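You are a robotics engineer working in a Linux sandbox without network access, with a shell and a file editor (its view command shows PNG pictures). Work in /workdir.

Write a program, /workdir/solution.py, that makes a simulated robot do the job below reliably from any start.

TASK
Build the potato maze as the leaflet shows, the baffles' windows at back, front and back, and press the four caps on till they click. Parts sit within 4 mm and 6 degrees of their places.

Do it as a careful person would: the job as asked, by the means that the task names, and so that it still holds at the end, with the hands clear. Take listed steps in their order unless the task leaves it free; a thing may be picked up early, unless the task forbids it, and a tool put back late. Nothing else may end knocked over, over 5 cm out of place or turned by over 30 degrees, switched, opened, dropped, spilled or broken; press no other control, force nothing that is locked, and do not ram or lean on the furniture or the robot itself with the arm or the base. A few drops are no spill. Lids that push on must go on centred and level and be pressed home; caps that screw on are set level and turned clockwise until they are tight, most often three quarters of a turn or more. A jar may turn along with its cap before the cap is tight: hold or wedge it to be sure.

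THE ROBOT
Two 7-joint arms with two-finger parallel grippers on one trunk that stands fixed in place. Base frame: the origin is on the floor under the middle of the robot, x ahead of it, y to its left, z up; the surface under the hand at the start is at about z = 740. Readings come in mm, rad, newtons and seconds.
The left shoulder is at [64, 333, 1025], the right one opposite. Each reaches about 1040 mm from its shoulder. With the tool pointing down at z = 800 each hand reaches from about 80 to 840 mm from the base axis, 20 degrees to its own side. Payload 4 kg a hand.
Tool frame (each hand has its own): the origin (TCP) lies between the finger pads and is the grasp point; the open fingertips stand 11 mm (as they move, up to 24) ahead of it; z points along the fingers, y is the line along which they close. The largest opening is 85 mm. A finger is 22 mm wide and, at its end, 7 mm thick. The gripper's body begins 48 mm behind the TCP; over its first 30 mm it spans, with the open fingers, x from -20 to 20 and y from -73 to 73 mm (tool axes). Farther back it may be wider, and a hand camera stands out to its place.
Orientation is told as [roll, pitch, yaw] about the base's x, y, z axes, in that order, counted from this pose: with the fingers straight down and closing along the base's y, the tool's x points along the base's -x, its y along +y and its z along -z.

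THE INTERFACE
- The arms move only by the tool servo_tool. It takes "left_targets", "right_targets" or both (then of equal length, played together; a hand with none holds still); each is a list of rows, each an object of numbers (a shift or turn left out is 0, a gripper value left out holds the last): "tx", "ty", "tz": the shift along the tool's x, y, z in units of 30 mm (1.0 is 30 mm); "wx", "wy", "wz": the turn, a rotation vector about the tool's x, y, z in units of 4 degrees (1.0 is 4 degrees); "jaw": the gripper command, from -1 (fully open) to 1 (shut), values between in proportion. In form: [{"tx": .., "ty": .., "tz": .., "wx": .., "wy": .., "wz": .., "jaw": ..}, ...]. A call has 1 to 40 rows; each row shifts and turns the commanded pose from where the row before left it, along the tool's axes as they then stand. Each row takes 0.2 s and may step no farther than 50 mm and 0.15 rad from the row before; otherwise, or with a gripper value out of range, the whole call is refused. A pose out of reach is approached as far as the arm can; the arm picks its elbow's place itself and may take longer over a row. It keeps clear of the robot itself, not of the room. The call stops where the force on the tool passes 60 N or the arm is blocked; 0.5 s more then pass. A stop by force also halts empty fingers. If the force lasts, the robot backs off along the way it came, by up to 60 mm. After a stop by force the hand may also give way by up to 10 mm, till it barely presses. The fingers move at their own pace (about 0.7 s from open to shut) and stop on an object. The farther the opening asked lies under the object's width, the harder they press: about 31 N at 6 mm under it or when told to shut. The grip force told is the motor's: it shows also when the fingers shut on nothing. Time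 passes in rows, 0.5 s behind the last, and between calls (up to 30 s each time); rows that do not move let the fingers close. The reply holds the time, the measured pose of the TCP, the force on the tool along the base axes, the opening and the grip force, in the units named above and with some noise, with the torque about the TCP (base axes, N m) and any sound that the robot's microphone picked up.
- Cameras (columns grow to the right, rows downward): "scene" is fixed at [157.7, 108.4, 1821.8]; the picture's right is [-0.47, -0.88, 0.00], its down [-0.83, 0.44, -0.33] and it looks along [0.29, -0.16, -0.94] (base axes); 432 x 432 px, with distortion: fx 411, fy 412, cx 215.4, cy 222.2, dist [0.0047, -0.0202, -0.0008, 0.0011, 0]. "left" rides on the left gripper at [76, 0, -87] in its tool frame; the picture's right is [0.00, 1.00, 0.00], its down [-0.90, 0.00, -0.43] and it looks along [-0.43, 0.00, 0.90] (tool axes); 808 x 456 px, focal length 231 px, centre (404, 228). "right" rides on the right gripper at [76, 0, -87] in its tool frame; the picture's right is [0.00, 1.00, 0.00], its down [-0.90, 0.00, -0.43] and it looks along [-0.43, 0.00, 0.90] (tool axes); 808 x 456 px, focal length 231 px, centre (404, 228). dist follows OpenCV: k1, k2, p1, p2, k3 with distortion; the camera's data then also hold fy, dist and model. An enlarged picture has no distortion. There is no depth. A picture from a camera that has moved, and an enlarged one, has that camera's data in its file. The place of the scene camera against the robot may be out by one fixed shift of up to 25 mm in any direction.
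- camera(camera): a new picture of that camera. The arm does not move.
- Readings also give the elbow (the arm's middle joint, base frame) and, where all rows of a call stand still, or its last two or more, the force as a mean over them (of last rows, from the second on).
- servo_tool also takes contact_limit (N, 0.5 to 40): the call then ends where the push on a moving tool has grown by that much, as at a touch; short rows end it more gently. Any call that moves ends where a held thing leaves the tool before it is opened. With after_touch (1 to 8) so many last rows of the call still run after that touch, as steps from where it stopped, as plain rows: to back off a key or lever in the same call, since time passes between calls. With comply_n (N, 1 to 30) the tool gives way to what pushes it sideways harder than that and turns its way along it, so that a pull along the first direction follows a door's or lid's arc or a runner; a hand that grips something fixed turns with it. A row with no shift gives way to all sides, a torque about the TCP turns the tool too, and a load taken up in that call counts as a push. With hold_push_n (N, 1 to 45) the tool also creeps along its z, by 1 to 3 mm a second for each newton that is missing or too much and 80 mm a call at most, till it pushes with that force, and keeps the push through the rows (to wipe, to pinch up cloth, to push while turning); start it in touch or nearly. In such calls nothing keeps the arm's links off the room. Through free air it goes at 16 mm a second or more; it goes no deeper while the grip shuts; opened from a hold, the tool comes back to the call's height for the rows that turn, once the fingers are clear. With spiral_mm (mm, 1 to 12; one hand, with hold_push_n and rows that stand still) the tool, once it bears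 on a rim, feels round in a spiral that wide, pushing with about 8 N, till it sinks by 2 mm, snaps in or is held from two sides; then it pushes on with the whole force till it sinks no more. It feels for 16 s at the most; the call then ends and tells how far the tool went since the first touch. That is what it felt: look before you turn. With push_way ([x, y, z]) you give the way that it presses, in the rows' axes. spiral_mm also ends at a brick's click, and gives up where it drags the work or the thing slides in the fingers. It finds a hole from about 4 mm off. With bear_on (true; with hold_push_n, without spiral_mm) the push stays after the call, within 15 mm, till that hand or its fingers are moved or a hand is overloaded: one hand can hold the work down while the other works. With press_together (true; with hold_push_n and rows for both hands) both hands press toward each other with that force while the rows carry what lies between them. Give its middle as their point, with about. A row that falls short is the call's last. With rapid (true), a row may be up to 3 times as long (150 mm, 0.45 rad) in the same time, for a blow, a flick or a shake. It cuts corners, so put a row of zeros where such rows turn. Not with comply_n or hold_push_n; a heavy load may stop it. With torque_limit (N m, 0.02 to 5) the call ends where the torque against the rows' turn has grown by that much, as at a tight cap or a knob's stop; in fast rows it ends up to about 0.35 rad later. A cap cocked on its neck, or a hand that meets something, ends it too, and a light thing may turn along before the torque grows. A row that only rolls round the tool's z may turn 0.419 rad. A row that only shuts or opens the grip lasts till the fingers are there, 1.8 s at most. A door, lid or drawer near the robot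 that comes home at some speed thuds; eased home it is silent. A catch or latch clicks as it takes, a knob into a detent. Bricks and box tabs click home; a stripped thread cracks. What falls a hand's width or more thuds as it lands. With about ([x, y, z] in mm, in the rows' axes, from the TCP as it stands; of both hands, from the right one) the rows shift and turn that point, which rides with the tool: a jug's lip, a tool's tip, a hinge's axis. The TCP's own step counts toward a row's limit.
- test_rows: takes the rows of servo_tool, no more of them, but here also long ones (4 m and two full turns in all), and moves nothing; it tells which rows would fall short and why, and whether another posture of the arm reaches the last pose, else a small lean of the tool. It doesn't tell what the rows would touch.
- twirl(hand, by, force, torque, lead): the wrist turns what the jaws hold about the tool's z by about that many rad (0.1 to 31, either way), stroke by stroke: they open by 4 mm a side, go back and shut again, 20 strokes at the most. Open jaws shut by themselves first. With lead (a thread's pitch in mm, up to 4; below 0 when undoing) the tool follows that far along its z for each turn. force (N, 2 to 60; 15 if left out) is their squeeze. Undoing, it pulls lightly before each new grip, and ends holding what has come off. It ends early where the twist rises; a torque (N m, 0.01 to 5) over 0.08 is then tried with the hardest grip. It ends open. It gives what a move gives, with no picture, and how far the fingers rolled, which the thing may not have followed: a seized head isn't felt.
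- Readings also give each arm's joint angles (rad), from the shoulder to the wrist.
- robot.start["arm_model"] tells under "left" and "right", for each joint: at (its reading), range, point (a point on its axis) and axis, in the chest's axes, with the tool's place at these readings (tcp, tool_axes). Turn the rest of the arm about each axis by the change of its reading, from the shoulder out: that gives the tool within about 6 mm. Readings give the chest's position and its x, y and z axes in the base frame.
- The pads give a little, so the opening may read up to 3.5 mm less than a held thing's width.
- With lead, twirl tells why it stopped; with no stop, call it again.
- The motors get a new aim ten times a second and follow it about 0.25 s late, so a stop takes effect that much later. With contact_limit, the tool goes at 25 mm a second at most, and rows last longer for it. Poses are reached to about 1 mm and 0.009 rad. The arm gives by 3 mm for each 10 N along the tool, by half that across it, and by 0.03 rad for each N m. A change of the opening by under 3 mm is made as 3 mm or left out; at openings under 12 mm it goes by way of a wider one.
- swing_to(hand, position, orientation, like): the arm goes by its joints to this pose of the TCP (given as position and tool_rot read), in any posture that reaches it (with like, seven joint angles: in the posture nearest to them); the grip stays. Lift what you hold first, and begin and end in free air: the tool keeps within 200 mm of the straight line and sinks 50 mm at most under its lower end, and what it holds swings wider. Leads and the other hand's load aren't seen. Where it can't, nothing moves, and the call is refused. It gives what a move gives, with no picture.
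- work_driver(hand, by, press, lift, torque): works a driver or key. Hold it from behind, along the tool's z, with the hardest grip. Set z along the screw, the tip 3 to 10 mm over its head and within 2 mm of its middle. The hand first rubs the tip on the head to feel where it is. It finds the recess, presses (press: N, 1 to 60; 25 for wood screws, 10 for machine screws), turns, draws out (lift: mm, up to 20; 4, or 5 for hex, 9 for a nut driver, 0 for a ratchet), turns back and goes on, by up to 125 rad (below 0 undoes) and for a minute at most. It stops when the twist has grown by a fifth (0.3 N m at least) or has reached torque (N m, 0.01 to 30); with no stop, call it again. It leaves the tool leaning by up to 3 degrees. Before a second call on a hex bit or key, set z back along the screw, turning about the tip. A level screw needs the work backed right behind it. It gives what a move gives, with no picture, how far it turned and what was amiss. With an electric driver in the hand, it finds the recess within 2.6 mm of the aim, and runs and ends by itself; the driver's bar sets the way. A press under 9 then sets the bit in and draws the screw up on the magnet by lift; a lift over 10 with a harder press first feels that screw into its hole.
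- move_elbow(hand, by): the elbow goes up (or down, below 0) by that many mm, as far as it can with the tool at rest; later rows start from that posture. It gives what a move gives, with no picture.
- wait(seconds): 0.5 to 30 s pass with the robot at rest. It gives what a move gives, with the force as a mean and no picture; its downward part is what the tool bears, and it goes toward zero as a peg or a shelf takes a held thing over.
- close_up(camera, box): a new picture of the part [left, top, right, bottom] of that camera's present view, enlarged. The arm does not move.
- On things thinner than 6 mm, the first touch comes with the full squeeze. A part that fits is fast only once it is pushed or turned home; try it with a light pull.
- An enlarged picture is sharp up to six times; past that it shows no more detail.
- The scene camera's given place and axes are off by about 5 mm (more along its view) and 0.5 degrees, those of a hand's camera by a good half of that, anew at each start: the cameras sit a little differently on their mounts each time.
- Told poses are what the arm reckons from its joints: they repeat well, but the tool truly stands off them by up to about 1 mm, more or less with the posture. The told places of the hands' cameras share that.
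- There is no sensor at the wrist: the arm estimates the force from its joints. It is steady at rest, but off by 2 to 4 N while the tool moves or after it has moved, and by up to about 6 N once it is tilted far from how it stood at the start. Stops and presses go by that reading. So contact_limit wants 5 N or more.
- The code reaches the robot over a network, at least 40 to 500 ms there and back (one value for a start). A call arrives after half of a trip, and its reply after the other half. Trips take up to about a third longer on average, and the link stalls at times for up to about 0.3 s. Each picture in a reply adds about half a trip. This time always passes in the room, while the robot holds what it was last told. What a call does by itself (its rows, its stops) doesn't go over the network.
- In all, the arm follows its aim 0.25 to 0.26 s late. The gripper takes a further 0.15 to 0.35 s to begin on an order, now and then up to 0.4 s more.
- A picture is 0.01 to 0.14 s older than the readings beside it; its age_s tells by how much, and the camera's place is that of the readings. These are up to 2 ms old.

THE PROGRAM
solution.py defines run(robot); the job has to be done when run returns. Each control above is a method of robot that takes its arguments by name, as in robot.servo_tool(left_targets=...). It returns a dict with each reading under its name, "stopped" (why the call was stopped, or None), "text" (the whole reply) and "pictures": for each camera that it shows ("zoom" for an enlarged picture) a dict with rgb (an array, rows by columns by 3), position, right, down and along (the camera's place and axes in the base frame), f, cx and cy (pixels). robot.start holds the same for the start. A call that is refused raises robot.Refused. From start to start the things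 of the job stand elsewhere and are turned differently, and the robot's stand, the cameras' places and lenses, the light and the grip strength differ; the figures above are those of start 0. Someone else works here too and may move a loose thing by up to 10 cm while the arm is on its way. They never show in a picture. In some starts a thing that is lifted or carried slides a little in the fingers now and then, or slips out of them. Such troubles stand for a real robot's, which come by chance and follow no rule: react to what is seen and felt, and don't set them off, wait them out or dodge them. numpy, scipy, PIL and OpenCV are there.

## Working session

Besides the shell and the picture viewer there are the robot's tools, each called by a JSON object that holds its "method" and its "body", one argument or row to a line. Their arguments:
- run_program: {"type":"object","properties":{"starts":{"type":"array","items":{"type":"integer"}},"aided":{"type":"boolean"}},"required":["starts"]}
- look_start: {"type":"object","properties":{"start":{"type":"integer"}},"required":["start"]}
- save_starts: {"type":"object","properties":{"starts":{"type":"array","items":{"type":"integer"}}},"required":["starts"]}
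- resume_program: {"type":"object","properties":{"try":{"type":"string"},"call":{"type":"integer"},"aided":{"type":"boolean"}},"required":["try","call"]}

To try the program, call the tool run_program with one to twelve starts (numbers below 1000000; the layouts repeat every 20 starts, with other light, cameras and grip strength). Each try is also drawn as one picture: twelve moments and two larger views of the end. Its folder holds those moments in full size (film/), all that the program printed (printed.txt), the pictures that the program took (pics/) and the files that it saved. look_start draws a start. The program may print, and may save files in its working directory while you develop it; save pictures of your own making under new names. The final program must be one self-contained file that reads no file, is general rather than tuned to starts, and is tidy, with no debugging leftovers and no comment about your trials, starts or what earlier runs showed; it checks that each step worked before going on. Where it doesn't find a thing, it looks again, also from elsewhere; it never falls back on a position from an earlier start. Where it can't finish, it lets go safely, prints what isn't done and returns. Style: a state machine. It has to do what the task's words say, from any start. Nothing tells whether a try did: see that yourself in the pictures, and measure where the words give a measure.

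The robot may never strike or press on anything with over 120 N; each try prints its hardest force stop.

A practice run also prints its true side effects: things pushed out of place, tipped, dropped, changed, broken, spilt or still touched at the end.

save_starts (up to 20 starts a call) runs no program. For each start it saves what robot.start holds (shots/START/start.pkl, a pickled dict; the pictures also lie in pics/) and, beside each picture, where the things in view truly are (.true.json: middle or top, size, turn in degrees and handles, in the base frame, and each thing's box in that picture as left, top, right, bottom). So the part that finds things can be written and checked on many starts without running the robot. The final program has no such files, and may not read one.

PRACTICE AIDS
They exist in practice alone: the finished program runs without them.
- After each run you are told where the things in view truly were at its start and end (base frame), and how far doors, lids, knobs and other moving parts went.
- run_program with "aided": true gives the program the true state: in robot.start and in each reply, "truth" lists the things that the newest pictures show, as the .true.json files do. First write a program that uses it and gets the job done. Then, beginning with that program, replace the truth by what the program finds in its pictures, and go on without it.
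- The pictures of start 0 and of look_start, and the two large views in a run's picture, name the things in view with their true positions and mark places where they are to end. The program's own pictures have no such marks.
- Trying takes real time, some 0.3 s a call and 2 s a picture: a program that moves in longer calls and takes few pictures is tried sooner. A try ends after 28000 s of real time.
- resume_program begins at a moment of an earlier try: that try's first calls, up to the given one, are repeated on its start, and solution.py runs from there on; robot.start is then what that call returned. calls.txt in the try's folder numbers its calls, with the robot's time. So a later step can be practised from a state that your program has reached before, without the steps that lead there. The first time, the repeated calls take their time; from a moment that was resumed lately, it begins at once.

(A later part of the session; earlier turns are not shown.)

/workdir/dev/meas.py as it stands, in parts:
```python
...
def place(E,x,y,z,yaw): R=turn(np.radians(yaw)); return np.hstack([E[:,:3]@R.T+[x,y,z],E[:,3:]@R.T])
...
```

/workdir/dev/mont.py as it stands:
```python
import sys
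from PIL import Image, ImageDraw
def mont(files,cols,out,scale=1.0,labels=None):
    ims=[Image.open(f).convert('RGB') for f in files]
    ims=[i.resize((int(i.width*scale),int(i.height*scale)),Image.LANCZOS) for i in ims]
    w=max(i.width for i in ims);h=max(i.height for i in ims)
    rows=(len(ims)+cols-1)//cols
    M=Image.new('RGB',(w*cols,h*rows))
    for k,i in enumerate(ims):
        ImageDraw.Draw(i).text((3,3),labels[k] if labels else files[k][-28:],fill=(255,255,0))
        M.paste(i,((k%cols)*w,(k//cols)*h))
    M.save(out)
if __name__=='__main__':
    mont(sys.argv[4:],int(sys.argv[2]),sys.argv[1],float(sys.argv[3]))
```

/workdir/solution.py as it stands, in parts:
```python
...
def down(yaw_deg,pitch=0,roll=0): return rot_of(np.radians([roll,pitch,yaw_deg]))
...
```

View /workdir/v/a.png

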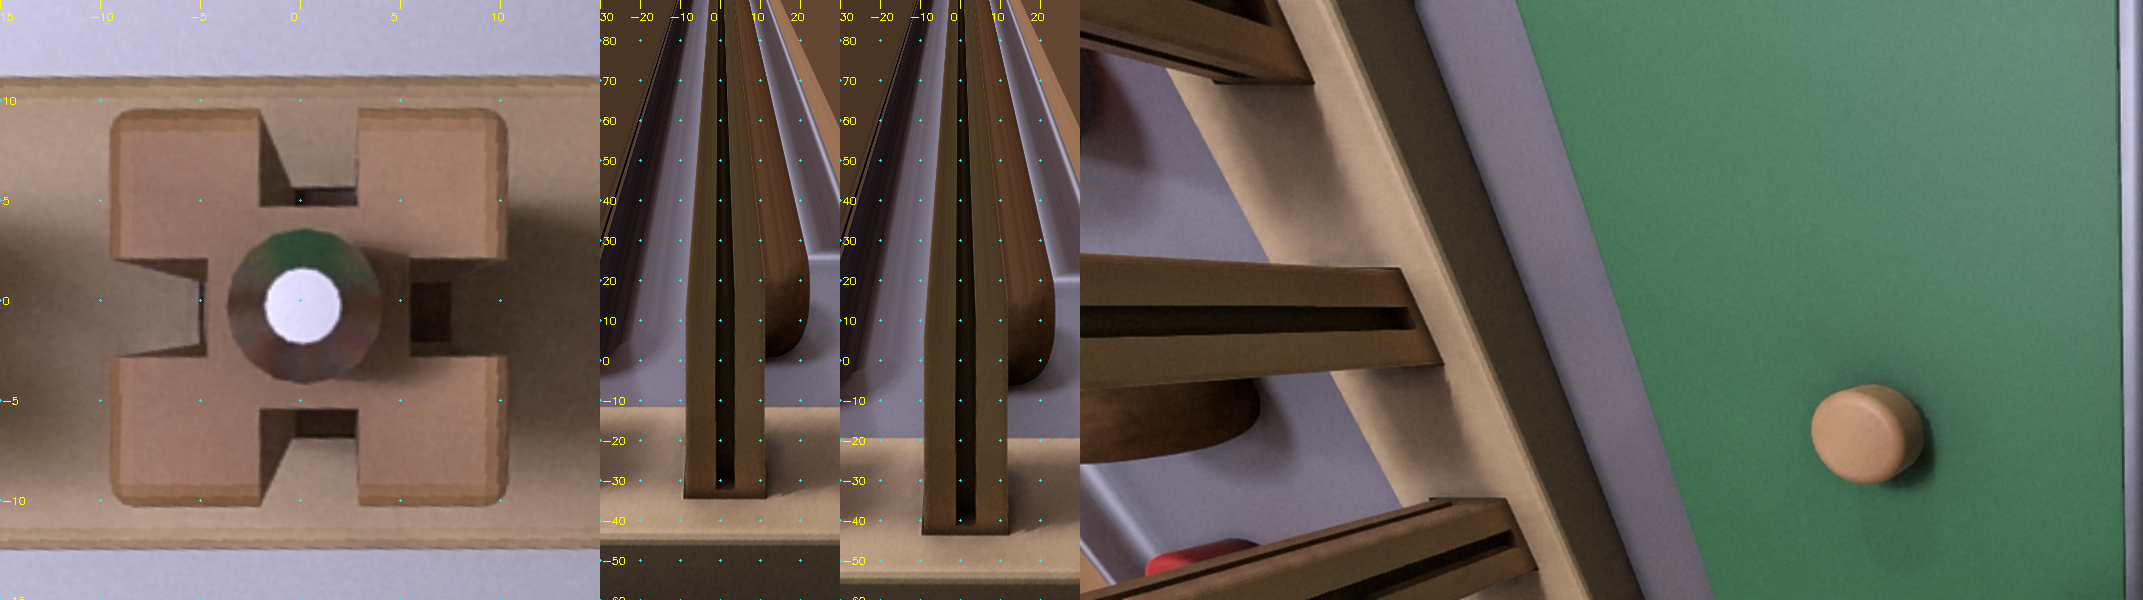

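```bash
cd /workdir
mkdir -p src; cat > src/a_head.py <<'E'
"""Builds the potato maze with two arms, guided by the hand cameras."""
import cv2
import numpy as np
from scipy.optimize import least_squares
from scipy.spatial.transform import Rotation

# The robot (mm, rad).
SHOULDERS = {"left": np.array([62.0, 332.0, 1025.0]), "right": np.array([62.0, -332.0, 1025.0])}
ARM_LENGTH, WRIST_TO_TCP = 735.0, 309.5
POINTING_DOWN = np.diag([-1.0, 1.0, -1.0])
CAMERA_PLACE = np.array([76.0, 0.0, -87.0])
CAMERA_AXES = np.array([[0.0, 1.0, 0.0], [-0.9035, 0.0, -0.4287], [-0.4287, 0.0, 0.9035]]).T
WIDEST_TWIST = np.radians(155)
UP = np.array([0.0, 0.0, 1.0])
TABLE = 740.0

# The kit (mm). The maze's frame lies in the middle of the base's top: the pot is at -x, the back at +y.
BASE_SIZE = (244.0, 134.0, 24.0)
CORNERS = [(-105.0, 50.0), (105.0, 50.0), (105.0, -50.0), (-105.0, -50.0)]
SOCKET_WIDTH, SOCKET_DEPTH = 20.0, 18.0
SLOTS, SLOT_SIZE, SLOT_DEPTH = (-18.0, 23.0, 64.0), (4.4, 90.6), 14.0
RECESS_X, RECESS_RADIUS = -60.6, 23.3
POST_WIDTH, POST_HEIGHT, PIN_HEIGHT, GROOVE_WIDTH, CORE_WIDTH = 19.6, 108.0, 16.0, 4.8, 10.0
E
cat > src/b_geom.py <<'E'


# ---------------------------------------------------------------- geometry

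def spin(vector):
    return Rotation.from_rotvec(vector).as_matrix()


def turn(angle):
    return spin([0.0, 0.0, angle])


def wrap(angle, period=2 * np.pi):
    return (angle + period / 2) % period - period / 2


def heading(vector):
    return float(np.arctan2(vector[1], vector[0]))


def flat_distance(a, b):
    return float(np.hypot(a[0] - b[0], a[1] - b[1]))


class Frame:
    """A rigid pose: a place and three axes."""

    def __init__(self, place, axes=np.eye(3)):
        self.place = np.array(place, float)
        self.axes = turn(axes) if np.isscalar(axes) else np.array(axes, float)

    @property
    def yaw(self):
        return heading(self.axes[:, 0])

    def __matmul__(self, other):
        return Frame(self.at(other.place), self.axes @ other.axes)

    def inverse(self):
        return Frame(-self.axes.T @ self.place, self.axes.T)

    def at(self, points):
        return np.asarray(points, float) @ self.axes.T + self.place

    def local(self, points):
        return (np.asarray(points, float) - self.place) @ self.axes

    def raised(self, height):
        return Frame(self.place + height * UP, self.axes)

    def moved(self, x=0.0, y=0.0, z=0.0, yaw=0.0):
        return self @ Frame([x, y, z], yaw)

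    def carry(self, edges):
        return np.hstack([self.at(edges[:, :3]), edges[:, 3:] @ self.axes.T])


def tool_pose(place, yaw):
    return Frame(place, turn(yaw) @ POINTING_DOWN)


# An outline is an array of rows: a point on an edge and the edge's direction there.

def line(start, end, step=2.0, trim=1.0):
    start, end = np.array(start, float), np.array(end, float)
    length = np.linalg.norm(end - start)
    way = (end - start) / length
    count = max(2, int((length - 2 * trim) / step) + 1)
    return np.hstack([start + np.linspace(trim, length - trim, count)[:, None] * way, np.tile(way, (count, 1))])


def rectangle(x, y, length, width, z=0.0, step=2.0):
    corners = [(x + a * length / 2, y + b * width / 2, z) for a, b in ((-1, -1), (1, -1), (1, 1), (-1, 1))]
    return np.vstack([line(corners[k - 1], corners[k], step) for k in range(4)])


def circle(x, y, radius, z=0.0, count=36):
    angle = np.arange(count) * 2 * np.pi / count
    cos, sin, zero = np.cos(angle), np.sin(angle), np.zeros(count)
    return np.stack([x + radius * cos, y + radius * sin, zero + z, -sin, cos, zero], 1)
E
cat > src/c_pic.py <<'E'


# ---------------------------------------------------------------- pictures

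class Picture:
    """A picture from a hand camera, with the camera's pose corrected by its calibrated mount."""

    def __init__(self, data, mount):
        self.rgb = np.ascontiguousarray(data["rgb"])
        self.focal, self.centre = data["f"], np.array([data["cx"], data["cy"]])
        axes = np.array([data["right"], data["down"], data["along"]]).T
        self.told = Frame(data["position"], Rotation.from_matrix(axes).as_matrix())
        self.log = np.log(cv2.GaussianBlur(self.rgb.astype(np.float32), (0, 0), 0.9) + 12.0)
        self.remount(mount)

    def remount(self, mount):
        self.camera = self.told @ Frame(mount[:3], spin(mount[3:]))

    def project(self, points):
        seen = self.camera.local(points)
        return self.centre + self.focal * seen[..., :2] / np.maximum(seen[..., 2:], 1.0)

    def sample(self, pixels, image):
        grid = (pixels - 0.5).astype(np.float32)
        return cv2.remap(image, grid[..., 0], grid[..., 1], cv2.INTER_LINEAR, borderMode=cv2.BORDER_REPLICATE)

    def inside(self, pixels, margin=0.0):
        size = np.array(self.rgb.shape[1::-1])
        return np.all((pixels > margin) & (pixels < size - margin), axis=-1)

    def find_edges(self, outline, reach, polarity=0):
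        """The strongest edge within reach (mm) of each outline point: its pixel, normal and validity."""
        pixels = self.project(outline[:, :3])
        along = self.project(outline[:, :3] + 0.1 * outline[:, 3:]) - pixels
        along /= np.linalg.norm(along, axis=1, keepdims=True) + 1e-9
        normals = np.stack([-along[:, 1], along[:, 0]], 1)
        span = max(2.0, reach * self.focal / np.median(self.camera.local(outline[:, :3])[:, 2]))
        steps = np.arange(-span - 1, span + 1.01, 0.5)
        rays = pixels[:, None] + steps[None, :, None] * normals[:, None]
        profile = np.mean([self.sample(rays + k * along[:, None], self.log) for k in range(-2, 3)], 0)
        slope = profile[:, 2:] - profile[:, :-2]
        slope = polarity * slope.mean(2) if polarity else np.linalg.norm(slope, axis=2) / np.sqrt(3)
        peak = np.argmax(slope[:, 1:-1], 1) + 1
        before, best, after = (slope[np.arange(len(peak)), peak + k] for k in (-1, 0, 1))
        offset = steps[peak + 1] + 0.25 * (before - after) / np.minimum(before - 2 * best + after, -1e-6)
        valid = (best >= before) & (best >= after) & (best > 0.02) & self.inside(pixels, 3)
        return pixels + offset[:, None] * normals, normals, valid

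    def misses(self, outline, found):
        pixels, normals, valid = found
        return ((self.project(outline[:, :3]) - pixels) * normals).sum(1)[valid]
E
cat > src/d_hand.py <<'E'


# ---------------------------------------------------------------- one hand

class Setback(Exception):
    """A step did not work as it should."""


class Link:
    """The robot, with its newest readings."""

    def __init__(self, robot):
        self.robot = robot
        self.readings = dict(robot.start)

    def call(self, tool, **arguments):
        reply = getattr(self.robot, tool)(**arguments)
        self.readings.update(reply)
        return reply


class Hand:
    """One arm with its gripper and camera. The fingers always point down."""

    def __init__(self, link, side):
        self.link, self.side = link, side
        self.shoulder = SHOULDERS[side]
        self.mount = np.zeros(6)
        self.aim = self.pose

    def reading(self, name):
        return np.array(self.link.readings[f"{self.side}_{name}"], float)

    @property
    def pose(self):
        axes = Rotation.from_euler("xyz", self.reading("tool_rot")).as_matrix()
        return Frame(self.reading("position"), axes @ POINTING_DOWN)

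    @property
    def width(self):
        return float(self.reading("gripper_width"))

    def twist(self, pose):
        """The wrist's turn at a pose: 0 with the camera away from the shoulder. It cannot pass half a turn."""
        return wrap(pose.yaw - heading(pose.place - self.shoulder))

    def present_twist(self):
        joint = self.reading("joint angles")[6] * (-1 if self.side == "left" else 1)
        return joint + wrap(self.twist(self.aim) - joint)

    def spare_reach(self, place):
        return ARM_LENGTH - np.linalg.norm(np.asarray(place) + WRIST_TO_TCP * UP - self.shoulder)

    def path(self, stops, speed):
        """Poses 0.2 s apart that lead through the stops, easing in and out of each leg."""
        poses, start = [], self.aim
        yaw = heading(start.place - self.shoulder) + self.present_twist()
        for stop in stops:
            end_yaw = heading(stop.place - self.shoulder) + self.twist(stop)
            lean = Rotation.from_matrix((turn(end_yaw - yaw) @ start.axes).T @ stop.axes).as_rotvec()
            length = max(np.linalg.norm(stop.place - start.place) / (0.2 * speed),
                         (abs(end_yaw - yaw) + np.linalg.norm(lean)) / 0.145)
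            weights = np.ones(max(1, int(np.ceil(length))))
            if length > 2:
                weights = np.r_[0.4, 0.7, weights[2:], 0.7, 0.4]
            for share in np.cumsum(weights) / weights.sum():
                axes = turn(share * (end_yaw - yaw)) @ start.axes @ spin(share * lean)
                poses.append(Frame(start.place + share * (stop.place - start.place), axes))
            start, yaw = stop, end_yaw
        return poses

    def servo(self, rows, **options):
        return self.link.call("servo_tool", **{f"{self.side}_targets": rows}, **options)

    def go(self, *stops, speed=200.0, opening=None, **options):
        """Moves through the stops. Returns why the arm stopped early, or None."""
        poses = self.path(stops, speed)
        for first in range(0, len(poses), 40):
            rows = []
            for pose in poses[first:first + 40]:
                step = self.aim.inverse() @ pose
                values = np.r_[step.place / 30.0, Rotation.from_matrix(step.axes).as_rotvec() / np.radians(4)]
                rows.append(dict(zip(("tx", "ty", "tz", "wx", "wy", "wz"), values.tolist())))
                self.aim = pose
            if opening is not None:
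                rows[0]["jaw"] = 1 - opening / 42.5
            stopped = self.servo(rows, **options)["stopped"]
            if stopped:
                self.aim = self.pose
                return stopped
        return None

    def jaws(self, opening):
        self.servo([{"jaw": 1 - opening / 42.5}])
        return self.width

    def look(self, points=None, margin=6.0):
        """A picture, enlarged as far as it still shows the points."""
        if points is None:
            return Picture(self.link.call("camera", camera=self.side)["pictures"][self.side], self.mount)
        camera = self.pose @ Frame(CAMERA_PLACE, CAMERA_AXES) @ Frame(self.mount[:3], spin(self.mount[3:]))
        seen = camera.local(np.reshape(points, (-1, 3)))
        size = np.array([808.0, 456.0])
        pixels = np.clip(size / 2 + 231.0 * seen[:, :2] / np.maximum(seen[:, 2:], 1.0), 0, size)
        low, high = pixels.min(0) - margin, pixels.max(0) + margin
        share = max(1 / 6, ((high - low) / size).max())
        if share > 0.9:
            return self.look()
        half = share * size / 2
        middle = np.clip((low + high) / 2, half, size - half)
        box = np.round(np.r_[middle - half, middle + half]).astype(int).tolist()
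        return Picture(self.link.call("close_up", camera=self.side, box=box)["pictures"]["zoom"], self.mount)
E
cat > dev/build.sh <<'E'
#!/bin/bash
cd /workdir; cat src/*.py > solution.py; cp solution.py dev/sol.py; if [ -n "$1" ]; then cat "$@" >> solution.py; fi; python3 -m py_compile solution.py && echo built
E
chmod +x dev/build.sh
cat > dev/x1.py <<'E'

np.set_printoptions(precision=2,suppress=True)
def BASE():
    return np.vstack([rectangle(x,y,20,20) for x,y in CORNERS]+[rectangle(x,0,*SLOT_SIZE) for x in SLOTS]+[circle(RECESS_X,0,RECESS_RADIUS)])
def fitbase(p,b):
    E=BASE(); x=np.zeros(3)
    for r in (2,1,.5):
        F=lambda x:b.moved(x[0],x[1],0,x[2]/100).carry(E)
        f=p.find_edges(F(x),r,1)
        x=least_squares(lambda y:p.misses(F(y),f),x,loss='cauchy',f_scale=.7).x
    print('   base shift',x,(abs(p.misses(F(x),f))<.7).sum()); return b.moved(x[0],x[1],0,x[2]/100)
def err(h,T):
    m=h.pose; return m.place-T.place, Rotation.from_matrix(m.axes@T.axes.T).as_rotvec()*1000
def st(h,tag,T):
    print(tag,*err(h,T),'F',h.reading('contact_force'),'w',h.width,h.link.readings['stopped'],[l for l in h.link.readings['text'].split('\n') if not l.startswith(('left_','right_','chest','clock','left j','right j'))])
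def run(robot):
    L=Link(robot); l,r=Hand(L,'left'),Hand(L,'right')
    l.mount=np.array([-0.94,3.54,0.03,.00577,.00748,-.00584]); r.mount=np.array([-3.71,-0.27,-4.96,.0005,-.0011,-.0025])
    b=Frame([455.04,59.48,764],np.radians(-13.515))
    r.go(tool_pose([450,-380,1030],-1.5))
    T=tool_pose([414.5,358.2,845],np.radians(81))
    l.go(T.raised(70),opening=24); l.look(T.at([[0,0,0],[50,0,0],[50,0,100],[-50,0,0]]))
    l.go(T,speed=60); st(l,'at',T)
    l.jaws(0); st(l,'grip',T)
    l.go(T.raised(30),speed=60); st(l,'lift',T.raised(30))
    l.go(T.raised(130)); l.look(); l.look(l.pose.at([[0,0,0],[45,0,0],[45,0,100]]))
    goal=lambda b,dy=0,dx=0:tool_pose(b.at([SLOTS[0]+dy,dx,98]),b.yaw+np.pi/2)
    l.go(goal(b).raised(110),goal(b).raised(5))
    for dy in (0,0.5,1.0,2.0):
        b=fitbase(l.look(b.at(BASE()[:,:3])),b)
        G=goal(b,dy)
        l.go(G.raised(3)); st(l,f'hover {dy}',G); l.look(l.pose.at([[45,0,98]]))
        l.go(G.raised(-8),contact_limit=6); st(l,' down',G)
        if l.pose.place[2]>G.place[2]-4:
            l.look(l.pose.at([[45,0,98]]))
            l.servo([{'tx':0}]*3,hold_push_n=12,spiral_mm=4); l.aim=l.pose; st(l,' spiral',G)
        l.go(goal(b).raised(5),speed=40); st(l,' up',goal(b).raised(5))
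    b=fitbase(l.look(b.at(BASE()[:,:3])),b)
E
dev/build.sh dev/x1.py
```

```text
built
```

{"method": "run_program", "body": {
  "starts": [7]
}}

```text
start 7: the program ran to its end; ended at 50 s after 35 calls; force stops 0; side effects: mz baffle0 is still touched; picture: runs/009_start7/film.png
truly, at the start (base frame, mm): maze base middle [454.0, 59.0, 752.0], turned -14.0 degrees; window wall middle [375.0, 364.0, 791.0], turned -99.0 degrees; black baffle middle [414.0, 358.0, 798.0], turned -99.0 degrees; black baffle middle [454.0, 352.0, 798.0], turned -99.0 degrees; black baffle middle [493.0, 345.0, 798.0], turned -99.0 degrees; short wall middle [533.0, 339.0, 791.0], turned -99.0 degrees; clear pane middle [572.0, 332.0, 791.0], turned -99.0 degrees; long wall middle [612.0, 326.0, 791.0], turned -99.0 degrees; corner post middle [437.0, -151.0, 811.0], turned -86.0 degrees; corner post middle [441.0, -205.0, 811.0], turned -86.0 degrees; corner post middle [444.0, -259.0, 811.0], turned -86.0 degrees; corner post middle [448.0, -313.0, 811.0], turned -86.0 degrees; clay pot middle [357.0, -153.0, 762.0], turned -86.0 degrees; seed potato middle [362.0, -225.0, 772.0], turned -86.0 degrees; maze lid middle [552.0, -225.0, 757.0], turned -86.0 degrees; post cap middle [393.0, -280.0, 752.0], turned 94.0 degrees
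truly, at the end (base frame, mm): maze base middle [454.0, 59.0, 752.0], turned -14.0 degrees; window wall middle [375.0, 364.0, 791.0], turned -99.0 degrees; black baffle middle [438.0, 63.0, 821.0], turned -104.0 degrees; black baffle middle [454.0, 352.0, 798.0], turned -99.0 degrees; black baffle middle [493.0, 345.0, 798.0], turned -99.0 degrees; short wall middle [533.0, 339.0, 791.0], turned -99.0 degrees; clear pane middle [572.0, 332.0, 791.0], turned -99.0 degrees; long wall middle [612.0, 326.0, 791.0], turned -99.0 degrees; corner post middle [437.0, -151.0, 811.0], turned -86.0 degrees; corner post middle [441.0, -205.0, 811.0], turned -86.0 degrees; corner post middle [444.0, -259.0, 811.0], turned -86.0 degrees; corner post middle [448.0, -313.0, 811.0], turned -86.0 degrees; clay pot middle [357.0, -153.0, 762.0], turned -86.0 degrees; seed potato middle [362.0, -225.0, 772.0], turned -86.0 degrees; maze lid middle [552.0, -225.0, 757.0], turned -86.0 degrees; post cap middle [393.0, -280.0, 752.0], turned 94.0 degrees
07 -0.23  2.8 ] [-0.47 -1.94  0.62] F [-0.5 -2.2  0.5] w 4.0 None []
 down [-0.43  0.37 -8.1 ] [-0.47 -1.94  0.62] F [ 0.3 -1.5  0.2] w 4.0 None []
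 up [0.07 0.37 0.2 ] [-0.7  -2.92  0.62] F [0.5 0.2 0.1] w 4.0 None []
   base shift [-0.34  0.16 -0.01] 389
hover 0.5 [-0.02  0.05  2.4 ] [-0.47 -1.94  0.76] F [ 0.  -0.1  0.8] w 4.0 None []
 down [-0.32 -0.05 -8.6 ] [-0.47 -1.94  0.76] F [ 1.5 -0.5  2. ] w 4.0 None []
 up [ 0.16 -0.16  0.3 ] [-0.7  -2.92  0.76] F [ 1.6 -1.1 -1.8] w 4.0 None []
   base shift [ 0.37 -0.27 -0.02] 386
hover 1.0 [-0.21  0.42  2.6 ] [-0.47 -1.94  0.93] F [ 2.  -0.4 -0.7] w 4.0 None []
 down [ 0.09  0.42 -0.7 ] [-0.47 -1.94  0.93] F [-0.5 -1.   0.3] w 4.0 stopped in row 1 (left hand): the force on the tool changed by as much as was asked; the commanded pose now lies on the row's line, as far along as the tool got ["stopped in row 1 (left hand): the force on the tool changed by as much as was asked; the commanded pose now lies on the row's line, as far along as the tool got"]
 spiral [ -1.41   1.12 -15.  ] [-2.92  0.7   1.93] F [ 0.4 -1.4  1.7] w 4.0 stopped in row 3 (left hand): it sank and bears again, or is held from two sides; the commanded pose is now the measured one ['the left tool went since the first touch: [-1.7, 1.0, -14.4]', 'stopped in row 3 (left hand): it sank and bears again, or is held from two sides; the commanded pose is now the measured one']
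 up [0.26 0.08 0.2 ] [-2.92  0.7   1.93] F [-0.6 -0.9 -0.4] w 4.0 None []
   base shift [-0.18 -0.02  0.04] 383
hover 2.0 [0.4  0.63 2.3 ] [-2.92  0.7   1.51] F [-2.  -0.3  0. ] w 4.0 None []
 down [ 0.5   0.83 -1.3 ] [-2.92  0.7   1.51] F [ 1.  -0.3  0.3] w 4.0 stopped in row 1 (left hand): the force on the tool changed by as much as was asked; the commanded pose now lies on the row's line, as far along as the tool got ["stopped in row 1 (left hand): the force on the tool changed by as much as was asked; the commanded pose now lies on the row's line, as far along as the tool got"]
 spiral [ -3.2    1.13 -15.5 ] [-2.33 -9.72 -0.49] F [-0.6 -1.4  1.4] w 4.0 stopped in row 3 (left hand): it sank and bears again, or is held from two sides; the commanded pose is now the measured one ['the left tool went since the first touch: [-4.4, 1.2, -14.3]', 'stopped in row 3 (left hand): it sank and bears again, or is held from two sides; the commanded pose is now the measured one']
 up [0.54 0.06 0.1 ] [-1.94  0.47 -0.49] F [ 0.   0.6 -1.1] w 4.0 None []
   base shift [0.02 0.21 0.01] 378
```

```bash
cd /workdir; cat runs/009_start7/printed.txt | cut -c1-400;  python3 dev/mont.py v/a.png 3 0.7 $(ls runs/009_start7/pics/*.png | tail -n +4 | head -9)
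```

```text
at [-0.2  0.5 -0.6] [-1.3  -1.82  2.28] F [ 0.5 -0.8 -1. ] w 24.5 None []
grip [ 0.2  0.3 -0.5] [-2.76 -4.63  0.29] F [ 1.4 -0.6 -1.4] w 4.0 None []
lift [-0.3 -0.1  0.4] [-2.29 -1.67  3.29] F [-0.5  0.  -0.1] w 4.0 None []
   base shift [0.05 0.17 0.05] 392
hover 0 [ 0.07 -0.23  2.8 ] [-0.47 -1.94  0.62] F [-0.5 -2.2  0.5] w 4.0 None []
 down [-0.43  0.37 -8.1 ] [-0.47 -1.94  0.62] F [ 0.3 -1.5  0.2] w 4.0 None []
 up [0.07 0.37 0.2 ] [-0.7  -2.92  0.62] F [0.5 0.2 0.1] w 4.0 None []
   base shift [-0.34  0.16 -0.01] 389
hover 0.5 [-0.02  0.05  2.4 ] [-0.47 -1.94  0.76] F [ 0.  -0.1  0.8] w 4.0 None []
 down [-0.32 -0.05 -8.6 ] [-0.47 -1.94  0.76] F [ 1.5 -0.5  2. ] w 4.0 None []
 up [ 0.16 -0.16  0.3 ] [-0.7  -2.92  0.76] F [ 1.6 -1.1 -1.8] w 4.0 None []
   base shift [ 0.37 -0.27 -0.02] 386
hover 1.0 [-0.21  0.42  2.6 ] [-0.47 -1.94  0.93] F [ 2.  -0.4 -0.7] w 4.0 None []
 down [ 0.09  0.42 -0.7 ] [-0.47 -1.94  0.93] F [-0.5 -1.   0.3] w 4.0 stopped in row 1 (left hand): the force on the tool changed by as much as was asked; the commanded pose now lies on the row's line, as far along as the tool got ["stopped in row 1 (left hand): the force on the tool changed by as much as was asked; the commanded pose now lies on the row's line, as far along as the tool got"]
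 spiral [ -1.41   1.12 -15.  ] [-2.92  0.7   1.93] F [ 0.4 -1.4  1.7] w 4.0 stopped in row 3 (left hand): it sank and bears again, or is held from two sides; the commanded pose is now the measured one ['the left tool went since the first touch: [-1.7, 1.0, -14.4]', 'stopped in row 3 (left hand): it sank and bears again, or is held from two sides; the commanded pose is now the measured one']
 up [0.26 0.08 0.2 ] [-2.92  0.7   1.93] F [-0.6 -0.9 -0.4] w 4.0 None []
   base shift [-0.18 -0.02  0.04] 383
hover 2.0 [0.4  0.63 2.3 ] [-2.92  0.7   1.51] F [-2.  -0.3  0. ] w 4.0 None []
 down [ 0.5   0.83 -1.3 ] [-2.92  0.7   1.51] F [ 1.  -0.3  0.3] w 4.0 stopped in row 1 (left hand): the force on the tool changed by as much as was asked; the commanded pose now lies on the row's line, as far along as the tool got ["stopped in row 1 (left hand): the force on the tool changed by as much as was asked; the commanded pose now lies on the row's line, as far along as the tool got"]
 spiral [ -3.2    1.13 -15.5 ] [-2.33 -9.72 -0.49] F [-0.6 -1.4  1.4] w 4.0 stopped in row 3 (left hand): it sank and bears again, or is held from two sides; the commanded pose is now the measured one ['the left tool went since the first touch: [-4.4, 1.2, -14.3]', 'stopped in row 3 (left hand): it sank and bears again, or is held from two sides; the commanded pose is now the measured one']
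 up [0.54 0.06 0.1 ] [-1.94  0.47 -0.49] F [ 0.   0.6 -1.1] w 4.0 None []
   base shift [0.02 0.21 0.01] 378
```

View /workdir/v/a.png

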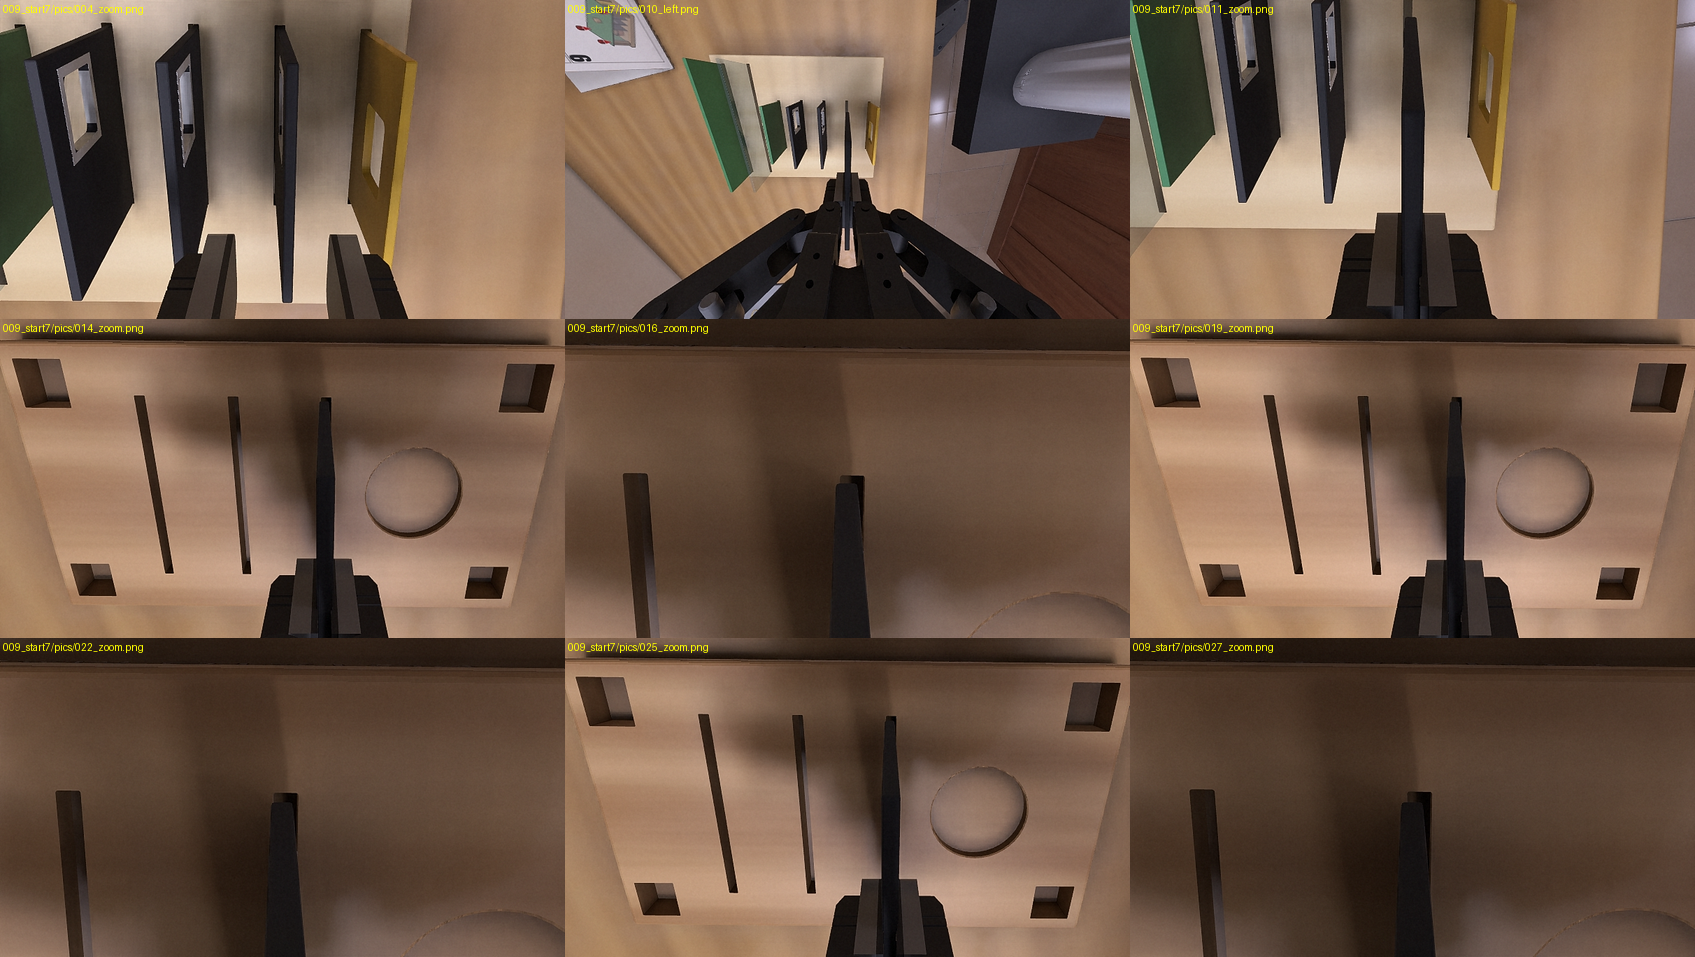

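```bash
cd /workdir
python3 - <<'E'
s=open('dev/x1.py').read()
open('dev/xlib.py','w').write(s[:s.index('def run')].replace("print(tag,*err(h,T),'F',h.reading('contact_force'),'w',h.width,h.link.readings['stopped'],[l for","print(tag,err(h,T)[0],'F',h.reading('contact_force'),'w',h.width,[l[-90:] for").replace("'clock',","'clock','stopped in row 1 (left hand): the force','stopped in row 1 (right hand): the force',"))
E
cat > dev/x2.py <<'E'
def pick(h,T,opening,tag,up=130,hover=70,shut=0):
    h.go(Frame([*T.place[:2],max(h.aim.place[2],T.place[2]+hover)],T.axes),T.raised(hover),opening=opening); h.look(T.at([[-60,-60,30],[60,60,30],[60,-60,0]]))
    h.go(T,speed=80); h.jaws(shut); st(h,tag+' grip',T)
    h.go(T.raised(25),speed=60); h.go(T.raised(up)); h.look(h.pose.at([[-30,-30,0],[50,30,0],[45,0,100]]))
def put(h,G,depth,tag,opening,push=12,pts=None):
    h.go(Frame([*G.place[:2],h.aim.place[2]],G.axes),G.raised(15)); h.look(pts)
    h.go(G.raised(3),speed=40); h.look(G.at([[-30,-30,0],[50,30,0],[45,0,100]]))
    h.go(G.raised(-depth-4),contact_limit=7); st(h,tag+' down',G)
    if h.pose.place[2]>G.place[2]-depth+2.5:
        h.servo([{'tx':0}]*3,hold_push_n=push,spiral_mm=4); h.aim=h.pose; st(h,tag+' spiral',G)
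    h.jaws(opening); h.go(h.aim.raised(70),speed=100); h.look(pts)
def good(h,p,yaws): return min((tool_pose(p,y) for y in yaws),key=lambda T:abs(abs(h.twist(T))-1.5))
def run(robot):
    L=Link(robot); l,r=Hand(L,'left'),Hand(L,'right'); rad=np.radians
    l.mount=np.array([-0.94,3.54,0.03,.00577,.00748,-.00584]); r.mount=np.array([-3.71,-0.27,-4.96,.0005,-.0011,-.0025])
    b=Frame([455.04,59.48,764],rad(-13.515)); br=Frame([454.62,59.5,765.0],rad(-13.4))
    parkl=tool_pose([430,450,1000],1.5); parkr=tool_pose([450,-400,1000],-1.5)
    l.go(parkl); pts=b.at(BASE()[:,:3]); top=np.vstack([pts,pts+100*UP])
    pick(r,tool_pose([356.8,-152.2,788],rad(-10)),70,'pot',shut=48)
    put(r,tool_pose(br.at([RECESS_X,0,43]),rad(-10)),4,'pot',68,pts=pts)
    r.go(r.aim.raised(60))
    pick(r,tool_pose([362,-224.6,784],rad(-10)),55,'potato',shut=31)
    put(r,tool_pose(br.at([RECESS_X,0,39+33]),rad(-10)),20,'potato',52,pts=pts)
    r.go(r.aim.raised(60),parkr)
    rack=Frame([493.6,345.4,747],rad(-9))
    for k in range(3):
        pick(l,tool_pose(rack.at([-80+40*k,0,96]),rad(81)),24,f'baffle{k}',up=150)
        b=b; G=tool_pose(b.at([SLOTS[k],0,96]),b.yaw+(np.pi/2 if k==1 else -np.pi/2))
        put(l,G,14,f'baffle{k}',16,pts=pts)
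    l.go(l.aim.raised(50),parkl)
    for k,(c,p) in enumerate(zip(CORNERS,([436.8,-151.1],[440.6,-205],[444.4,-258.8],[448.2,-312.7]))):
        pick(r,tool_pose([*p,855],rad(-86)),40,f'post{k}',up=135)
        put(r,good(r,br.at([*c,105]),br.yaw+np.arange(4)*np.pi/2),18,f'post{k}',32,pts=pts)
    r.go(r.aim.raised(50),parkr)
    for tag,x,c,yaw in (('window',-120,(105,0),np.pi/2),('short',40,(-105,0),np.pi/2),('long',120,(2.5,50),0),('pane',80,(2.5,-50),0)):
        G=good(l,b.at([*c,90+85]),[b.yaw+yaw,b.yaw+yaw+np.pi]); dx=G.local(b.at([0,c[1],0]))[0] if yaw==0 else 0
        pick(l,tool_pose(rack.at([x,0,85]),rad(81)).moved(x=-dx),24,tag,up=150)
        put(l,G,90,tag,14,pts=top)
    l.go(l.aim.raised(50),parkl)
    lid=Frame([552.14,-224.43,745],rad(-85.87))
    pick(r,tool_pose(lid.at([0,0,31]),lid.yaw),40,'lid',up=170)
    put(r,good(r,br.at([0,0,106+31]),[br.yaw,br.yaw+np.pi]),16,'lid',40,pts=top)
    for k,(c,p) in enumerate(zip(CORNERS,([392.8,-279.7],[396.3,-329.6],[353,-282.5],[356.4,-332.4]))):
        pick(r,tool_pose([*p,772],rad(-86)),40,f'cap{k}',up=170)
        G=good(r,br.at([*c,106+27]),br.yaw+np.arange(4)*np.pi/2); h=r
        h.go(Frame([*G.place[:2],h.aim.place[2]],G.axes),G.raised(20)); h.look(br.at([[c[0]-25,c[1]-25,94],[c[0]+25,c[1]+25,130]]))
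        h.go(G.raised(3),speed=40); h.look(br.at([[c[0]-25,c[1]-25,94],[c[0]+25,c[1]+25,130]]))
        h.go(G.raised(-16),contact_limit=7); st(h,'cap down',G)
        for n in (10,20,30,42):
            h.servo([{'tx':0}]*4,hold_push_n=n); h.aim=h.pose; st(h,f'cap push {n}',G)
            if 'click' in L.readings['text']: break
        h.jaws(34); h.go(h.aim.raised(40),speed=100); h.look(br.at([[c[0]-25,c[1]-25,94],[c[0]+25,c[1]+25,130]]))
    r.go(r.aim.raised(50),parkr)
    r.look(top)
E
dev/build.sh dev/xlib.py dev/x2.py
```

```text
built
```

{"method": "run_program", "body": {
  "starts": [7]
}}

```text
start 7: the program ran to its end; ended at 619 s after 303 calls; force stops 1, the hardest at 65 N; side effects: none; picture: runs/010_start7/film.png
truly, at the start (base frame, mm): maze base middle [454.0, 59.0, 752.0], turned -14.0 degrees; window wall middle [375.0, 364.0, 791.0], turned -99.0 degrees; black baffle middle [414.0, 358.0, 798.0], turned -99.0 degrees; black baffle middle [454.0, 352.0, 798.0], turned -99.0 degrees; black baffle middle [493.0, 345.0, 798.0], turned -99.0 degrees; short wall middle [533.0, 339.0, 791.0], turned -99.0 degrees; clear pane middle [572.0, 332.0, 791.0], turned -99.0 degrees; long wall middle [612.0, 326.0, 791.0], turned -99.0 degrees; corner post middle [437.0, -151.0, 811.0], turned -86.0 degrees; corner post middle [441.0, -205.0, 811.0], turned -86.0 degrees; corner post middle [444.0, -259.0, 811.0], turned -86.0 degrees; corner post middle [448.0, -313.0, 811.0], turned -86.0 degrees; clay pot middle [357.0, -153.0, 762.0], turned -86.0 degrees; seed potato middle [362.0, -225.0, 772.0], turned -86.0 degrees; maze lid middle [552.0, -225.0, 757.0], turned -86.0 degrees; post cap middle [393.0, -280.0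, 752.0], turned 94.0 degrees
truly, at the end (base frame, mm): maze base middle [456.0, 51.0, 752.0], turned -18.0 degrees; window wall middle [642.0, 35.0, 742.0], turned -140.0 degrees; black baffle middle [442.0, 56.0, 801.0], turned 72.0 degrees; black baffle middle [475.0, 45.0, 801.0], turned -108.0 degrees; black baffle middle [520.0, 31.0, 801.0], turned 72.0 degrees; short wall middle [344.0, -36.0, 763.0], turned -93.0 degrees; clear pane middle [420.0, -42.0, 762.0], turned -15.0 degrees; long wall middle [479.0, 174.0, 742.0], turned -17.0 degrees; corner post middle [265.0, 187.0, 750.0], turned -45.0 degrees; corner post middle [571.0, 67.0, 809.0], turned 162.0 degrees; corner post middle [625.0, -33.0, 750.0], turned -34.0 degrees; corner post middle [248.0, 27.0, 750.0], turned 0.0 degrees; clay pot middle [403.0, 73.0, 783.0], turned -108.0 degrees; seed potato middle [412.0, 30.0, 780.0], turned 46.0 degrees; maze lid middle [452.0, -93.0, 780.0], turned -175.0 degrees; post cap middle [289.0, 183.0, 750.0], turned 170.0 degrees
[-0.2 -1.7  7. ] w 4.0 ['the left tool went since the first touch: [-1.2, -1.4, -4.0]']
pane grip [-2.22  3.78 -2.1 ] F [ 3.9 -1.5  1.1] w 4.0 []
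pane down [  2.21   1.32 -63.3 ] F [ 0.5 -2.8  2. ] w 4.0 [" as was asked; the commanded pose now lies on the row's line, as far along as the tool got"]
pane spiral [  1.01  -0.58 -63.4 ] F [-0.5 -2.4  7.3] w 4.0 ['the left tool went since the first touch: [-0.9, -2.1, -0.1]']
lid grip [ 4.96 -0.17 -1.2 ] F [-1.1 -0.4 -0.3] w 22.8 []
lid down [  2.98  -1.4  -18.8 ] F [0.1 0.3 0.5] w 22.8 []
cap0 grip [-1.9  1.1 -0.2] F [ 0.6 -0.9 -1.6] w 19.5 []
cap down [  0.23   0.53 -15.3 ] F [ 0.5 -0.9 -0.2] w 19.5 []
cap push 10 [ -0.07   0.83 -33.1 ] F [-0.2 -0.5 -0.2] w 19.5 []
cap push 20 [ -0.27   1.13 -55.3 ] F [-0.9  0.5  1.3] w 19.5 []
cap push 30 [ -1.97   2.73 -76.2 ] F [-3.3  1.2  6.4] w 19.5 []
cap push 42 [ -5.57   6.83 -85.7 ] F [-10.8  -1.   27.5] w 19.5 []
cap1 grip [ 2.4 -5.5 -4.1] F [-6.5 -0.2 35.2] w 19.5 []
cap down [  5.35  -6.71 -19.6 ] F [ 1.  -1.5 -0.2] w 19.5 []
cap push 10 [  6.85  -6.81 -19.7 ] F [ 0.3 -2.7  7.9] w 19.5 []
cap push 20 [  7.25  -6.31 -19.7 ] F [-2.4 -5.  19.8] w 19.5 []
cap push 30 [  8.75  -6.11 -20.1 ] F [-2.9 -6.5 29.4] w 19.5 []
cap push 42 [ 11.05  -4.41 -20.3 ] F [-4.  -7.5 40.9] w 19.5 []
cap2 grip [-13.3  -4.6  -2.9] F [-2.   1.   4.8] w 22.5 ['stops so far: 1, the hardest at 65 N']
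cap down [ -6.97  -2.13 -39.  ] F [-0.1  0.2  0.6] w 33.5 ['stops so far: 1, the hardest at 65 N']
cap push 10 [ -8.57  -2.13 -54.7 ] F [-0.9  1.  -0.1] w 33.5 ['stops so far: 1, the hardest at 65 N']
cap push 20 [ -9.27  -3.23 -78.9 ] F [-0.6  0.2 -0.7] w 33.5 ['stops so far: 1, the hardest at 65 N']
cap push 30 [ -11.07   -3.43 -100.1 ] F [-1.9 -0.9  4.8] w 33.5 ['stops so far: 1, the hardest at 65 N']
cap push 42 [  -7.47   -2.83 -110.1 ] F [ 1.6 -2.4 21.1] w 34.8 ['stops so far: 1, the hardest at 65 N']
cap3 grip [-3.2 -2.1 -3.9] F [-0.6 -1.5 11. ] w 19.5 ['stops so far: 1, the hardest at 65 N']
cap down [ -4.39  -1.19 -27.8 ] F [ 0.3  1.3 -1. ] w 19.5 ['stops so far: 1, the hardest at 65 N']
cap push 10 [ -4.29  -0.99 -46.2 ] F [0.5 0.9 0. ] w 19.5 ['stops so far: 1, the hardest at 65 N']
cap push 20 [ -4.49  -1.29 -69.4 ] F [-0.1  0.2  0.9] w 19.5 ['stops so far: 1, the hardest at 65 N']
cap push 30 [ -5.19  -1.99 -93.4 ] F [ 0.3 -1.3 -0.5] w 19.5 ['stops so far: 1, the hardest at 65 N']
cap push 42 [  -5.09   -1.09 -106.  ] F [-4.7 -3.9 22. ] w 19.5 ['stops so far: 1, the hardest at 65 N']
```

```bash
cd /workdir; grep -v '^cap' runs/010_start7/printed.txt | cut -c1-300
```

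```text
pot grip [-0.5 -0.2  0.1] F [-0.9  0.1  0.2] w 52.0 []
pot down [-0.37  0.16 -6.  ] F [-1.2 -1.   2.7] w 52.0 []
potato grip [ 0.  -0.3 -0.3] F [ 0.2 -0.3 -0.4] w 36.5 []
potato down [ -0.17  -0.44 -13.5 ] F [-1.5 -1.  -0.4] w 36.5 []
potato spiral [ -0.57   0.86 -13.6 ] F [-3.2  0.4  5.7] w 36.5 ['the right tool went since the first touch: [-0.5, 0.9, -0.1]']
baffle0 grip [0.22 0.09 0.5 ] F [ 2.  -0.9  2.7] w 4.0 []
baffle0 down [  0.06  -0.39 -13.6 ] F [ 0.5 -0.2 -0.5] w 4.0 []
baffle1 grip [ 0.01 -0.36  0.1 ] F [ 1.7 -1.4  0.1] w 4.0 []
baffle1 down [ 0.5  0.5 -0.7] F [ 0.  -1.9  0.8] w 4.0 []
baffle1 spiral [  0.8   0.5 -14.5] F [ 1.2 -0.3  1.7] w 4.0 ['the left tool went since the first touch: [0.0, -0.1, -14.5]', 'ank and bears again, or is held from two sides; the commanded pose is now the measured one']
baffle2 grip [ 0.5 -0.1 -0.7] F [ 1.1 -1.   0.3] w 4.0 []
baffle2 down [ -0.17  -0.32 -14.8 ] F [-0.4 -0.7  1.1] w 4.0 []
post0 grip [ 1.3 -2.2 -4.4] F [ 0.3 -0.3 -1.7] w 20.0 []
post0 down [ 1.53 -1.87 -4.5 ] F [-0.8 -1.2 -1.3] w 20.0 []
post0 spiral [ 0.73 -1.77 -5.3 ] F [-3.1  0.3  8.1] w 20.0 ['the right tool went since the first touch: [-0.7, -0.1, -1.1]']
post1 grip [ 5.1 -2.4 -2.9] F [-0.6 -1.2 -0.2] w 20.0 []
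post1 down [ 2.55 -0.81 -3.1 ] F [ 0.  -1.  -0.6] w 20.0 []
post1 spiral [ 2.25 -1.01 -3.9 ] F [-1.1 -3.3  7. ] w 20.0 ['the right tool went since the first touch: [-0.1, 0.0, -0.9]']
post2 grip [-5.9  2.6 -6.2] F [-1.   0.9 -0.4] w 20.0 []
post2 down [-2.27  1.17 -6.5 ] F [-0.5 -0.7 -1.1] w 20.0 []
post2 spiral [-1.07  1.17 -7.3 ] F [-1.8  1.   5.8] w 20.0 ['the right tool went since the first touch: [1.3, -0.2, -1.1]']
post3 grip [ 3.  -2.3 -3.9] F [-0.4 -0.7  0.5] w 20.0 []
post3 down [ 0.41 -2.69 -4.  ] F [-0.8 -0.3 -0.6] w 20.0 []
post3 spiral [-0.09 -2.19 -5.5 ] F [-2.6 -0.2  7.2] w 20.0 ['the right tool went since the first touch: [-0.7, 0.3, -1.3]']
window grip [-0.38 -1.77 -0.4 ] F [ 1.8 -0.9  0.3] w 3.5 []
window down [  3.57  -0.94 -74.2 ] F [ 3.  -1.   1.7] w 3.5 [" as was asked; the commanded pose now lies on the row's line, as far along as the tool got"]
window spiral [  8.27  -1.34 -90.5 ] F [-0.2 -0.9  2.2] w 3.5 ['the left tool went since the first touch: [4.4, -0.2, -9.7]', 'ank and bears again, or is held from two sides; the commanded pose is now the measured one']
short grip [ 0.49 -0.24  0.1 ] F [-0.4 -0.9  0.4] w 4.0 []
short down [ -0.15  -0.52 -90.2 ] F [ 1.2 -1.1  1.1] w 4.0 [" as was asked; the commanded pose now lies on the row's line, as far along as the tool got"]
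long grip [0.57 0.74 0.7 ] F [ 2.2 -0.2  0. ] w 4.0 []
long down [  0.54   0.19 -47.5 ] F [ 0.  -0.6  2.3] w 4.0 [" as was asked; the commanded pose now lies on the row's line, as far along as the tool got"]
long spiral [ -0.56  -1.81 -51.8 ] F [-0.2 -1.7  7. ] w 4.0 ['the left tool went since the first touch: [-1.2, -1.4, -4.0]']
pane grip [-2.22  3.78 -2.1 ] F [ 3.9 -1.5  1.1] w 4.0 []
pane down [  2.21   1.32 -63.3 ] F [ 0.5 -2.8  2. ] w 4.0 [" as was asked; the commanded pose now lies on the row's line, as far along as the tool got"]
pane spiral [  1.01  -0.58 -63.4 ] F [-0.5 -2.4  7.3] w 4.0 ['the left tool went since the first touch: [-0.9, -2.1, -0.1]']
lid grip [ 4.96 -0.17 -1.2 ] F [-1.1 -0.4 -0.3] w 22.8 []
lid down [  2.98  -1.4  -18.8 ] F [0.1 0.3 0.5] w 22.8 []
```

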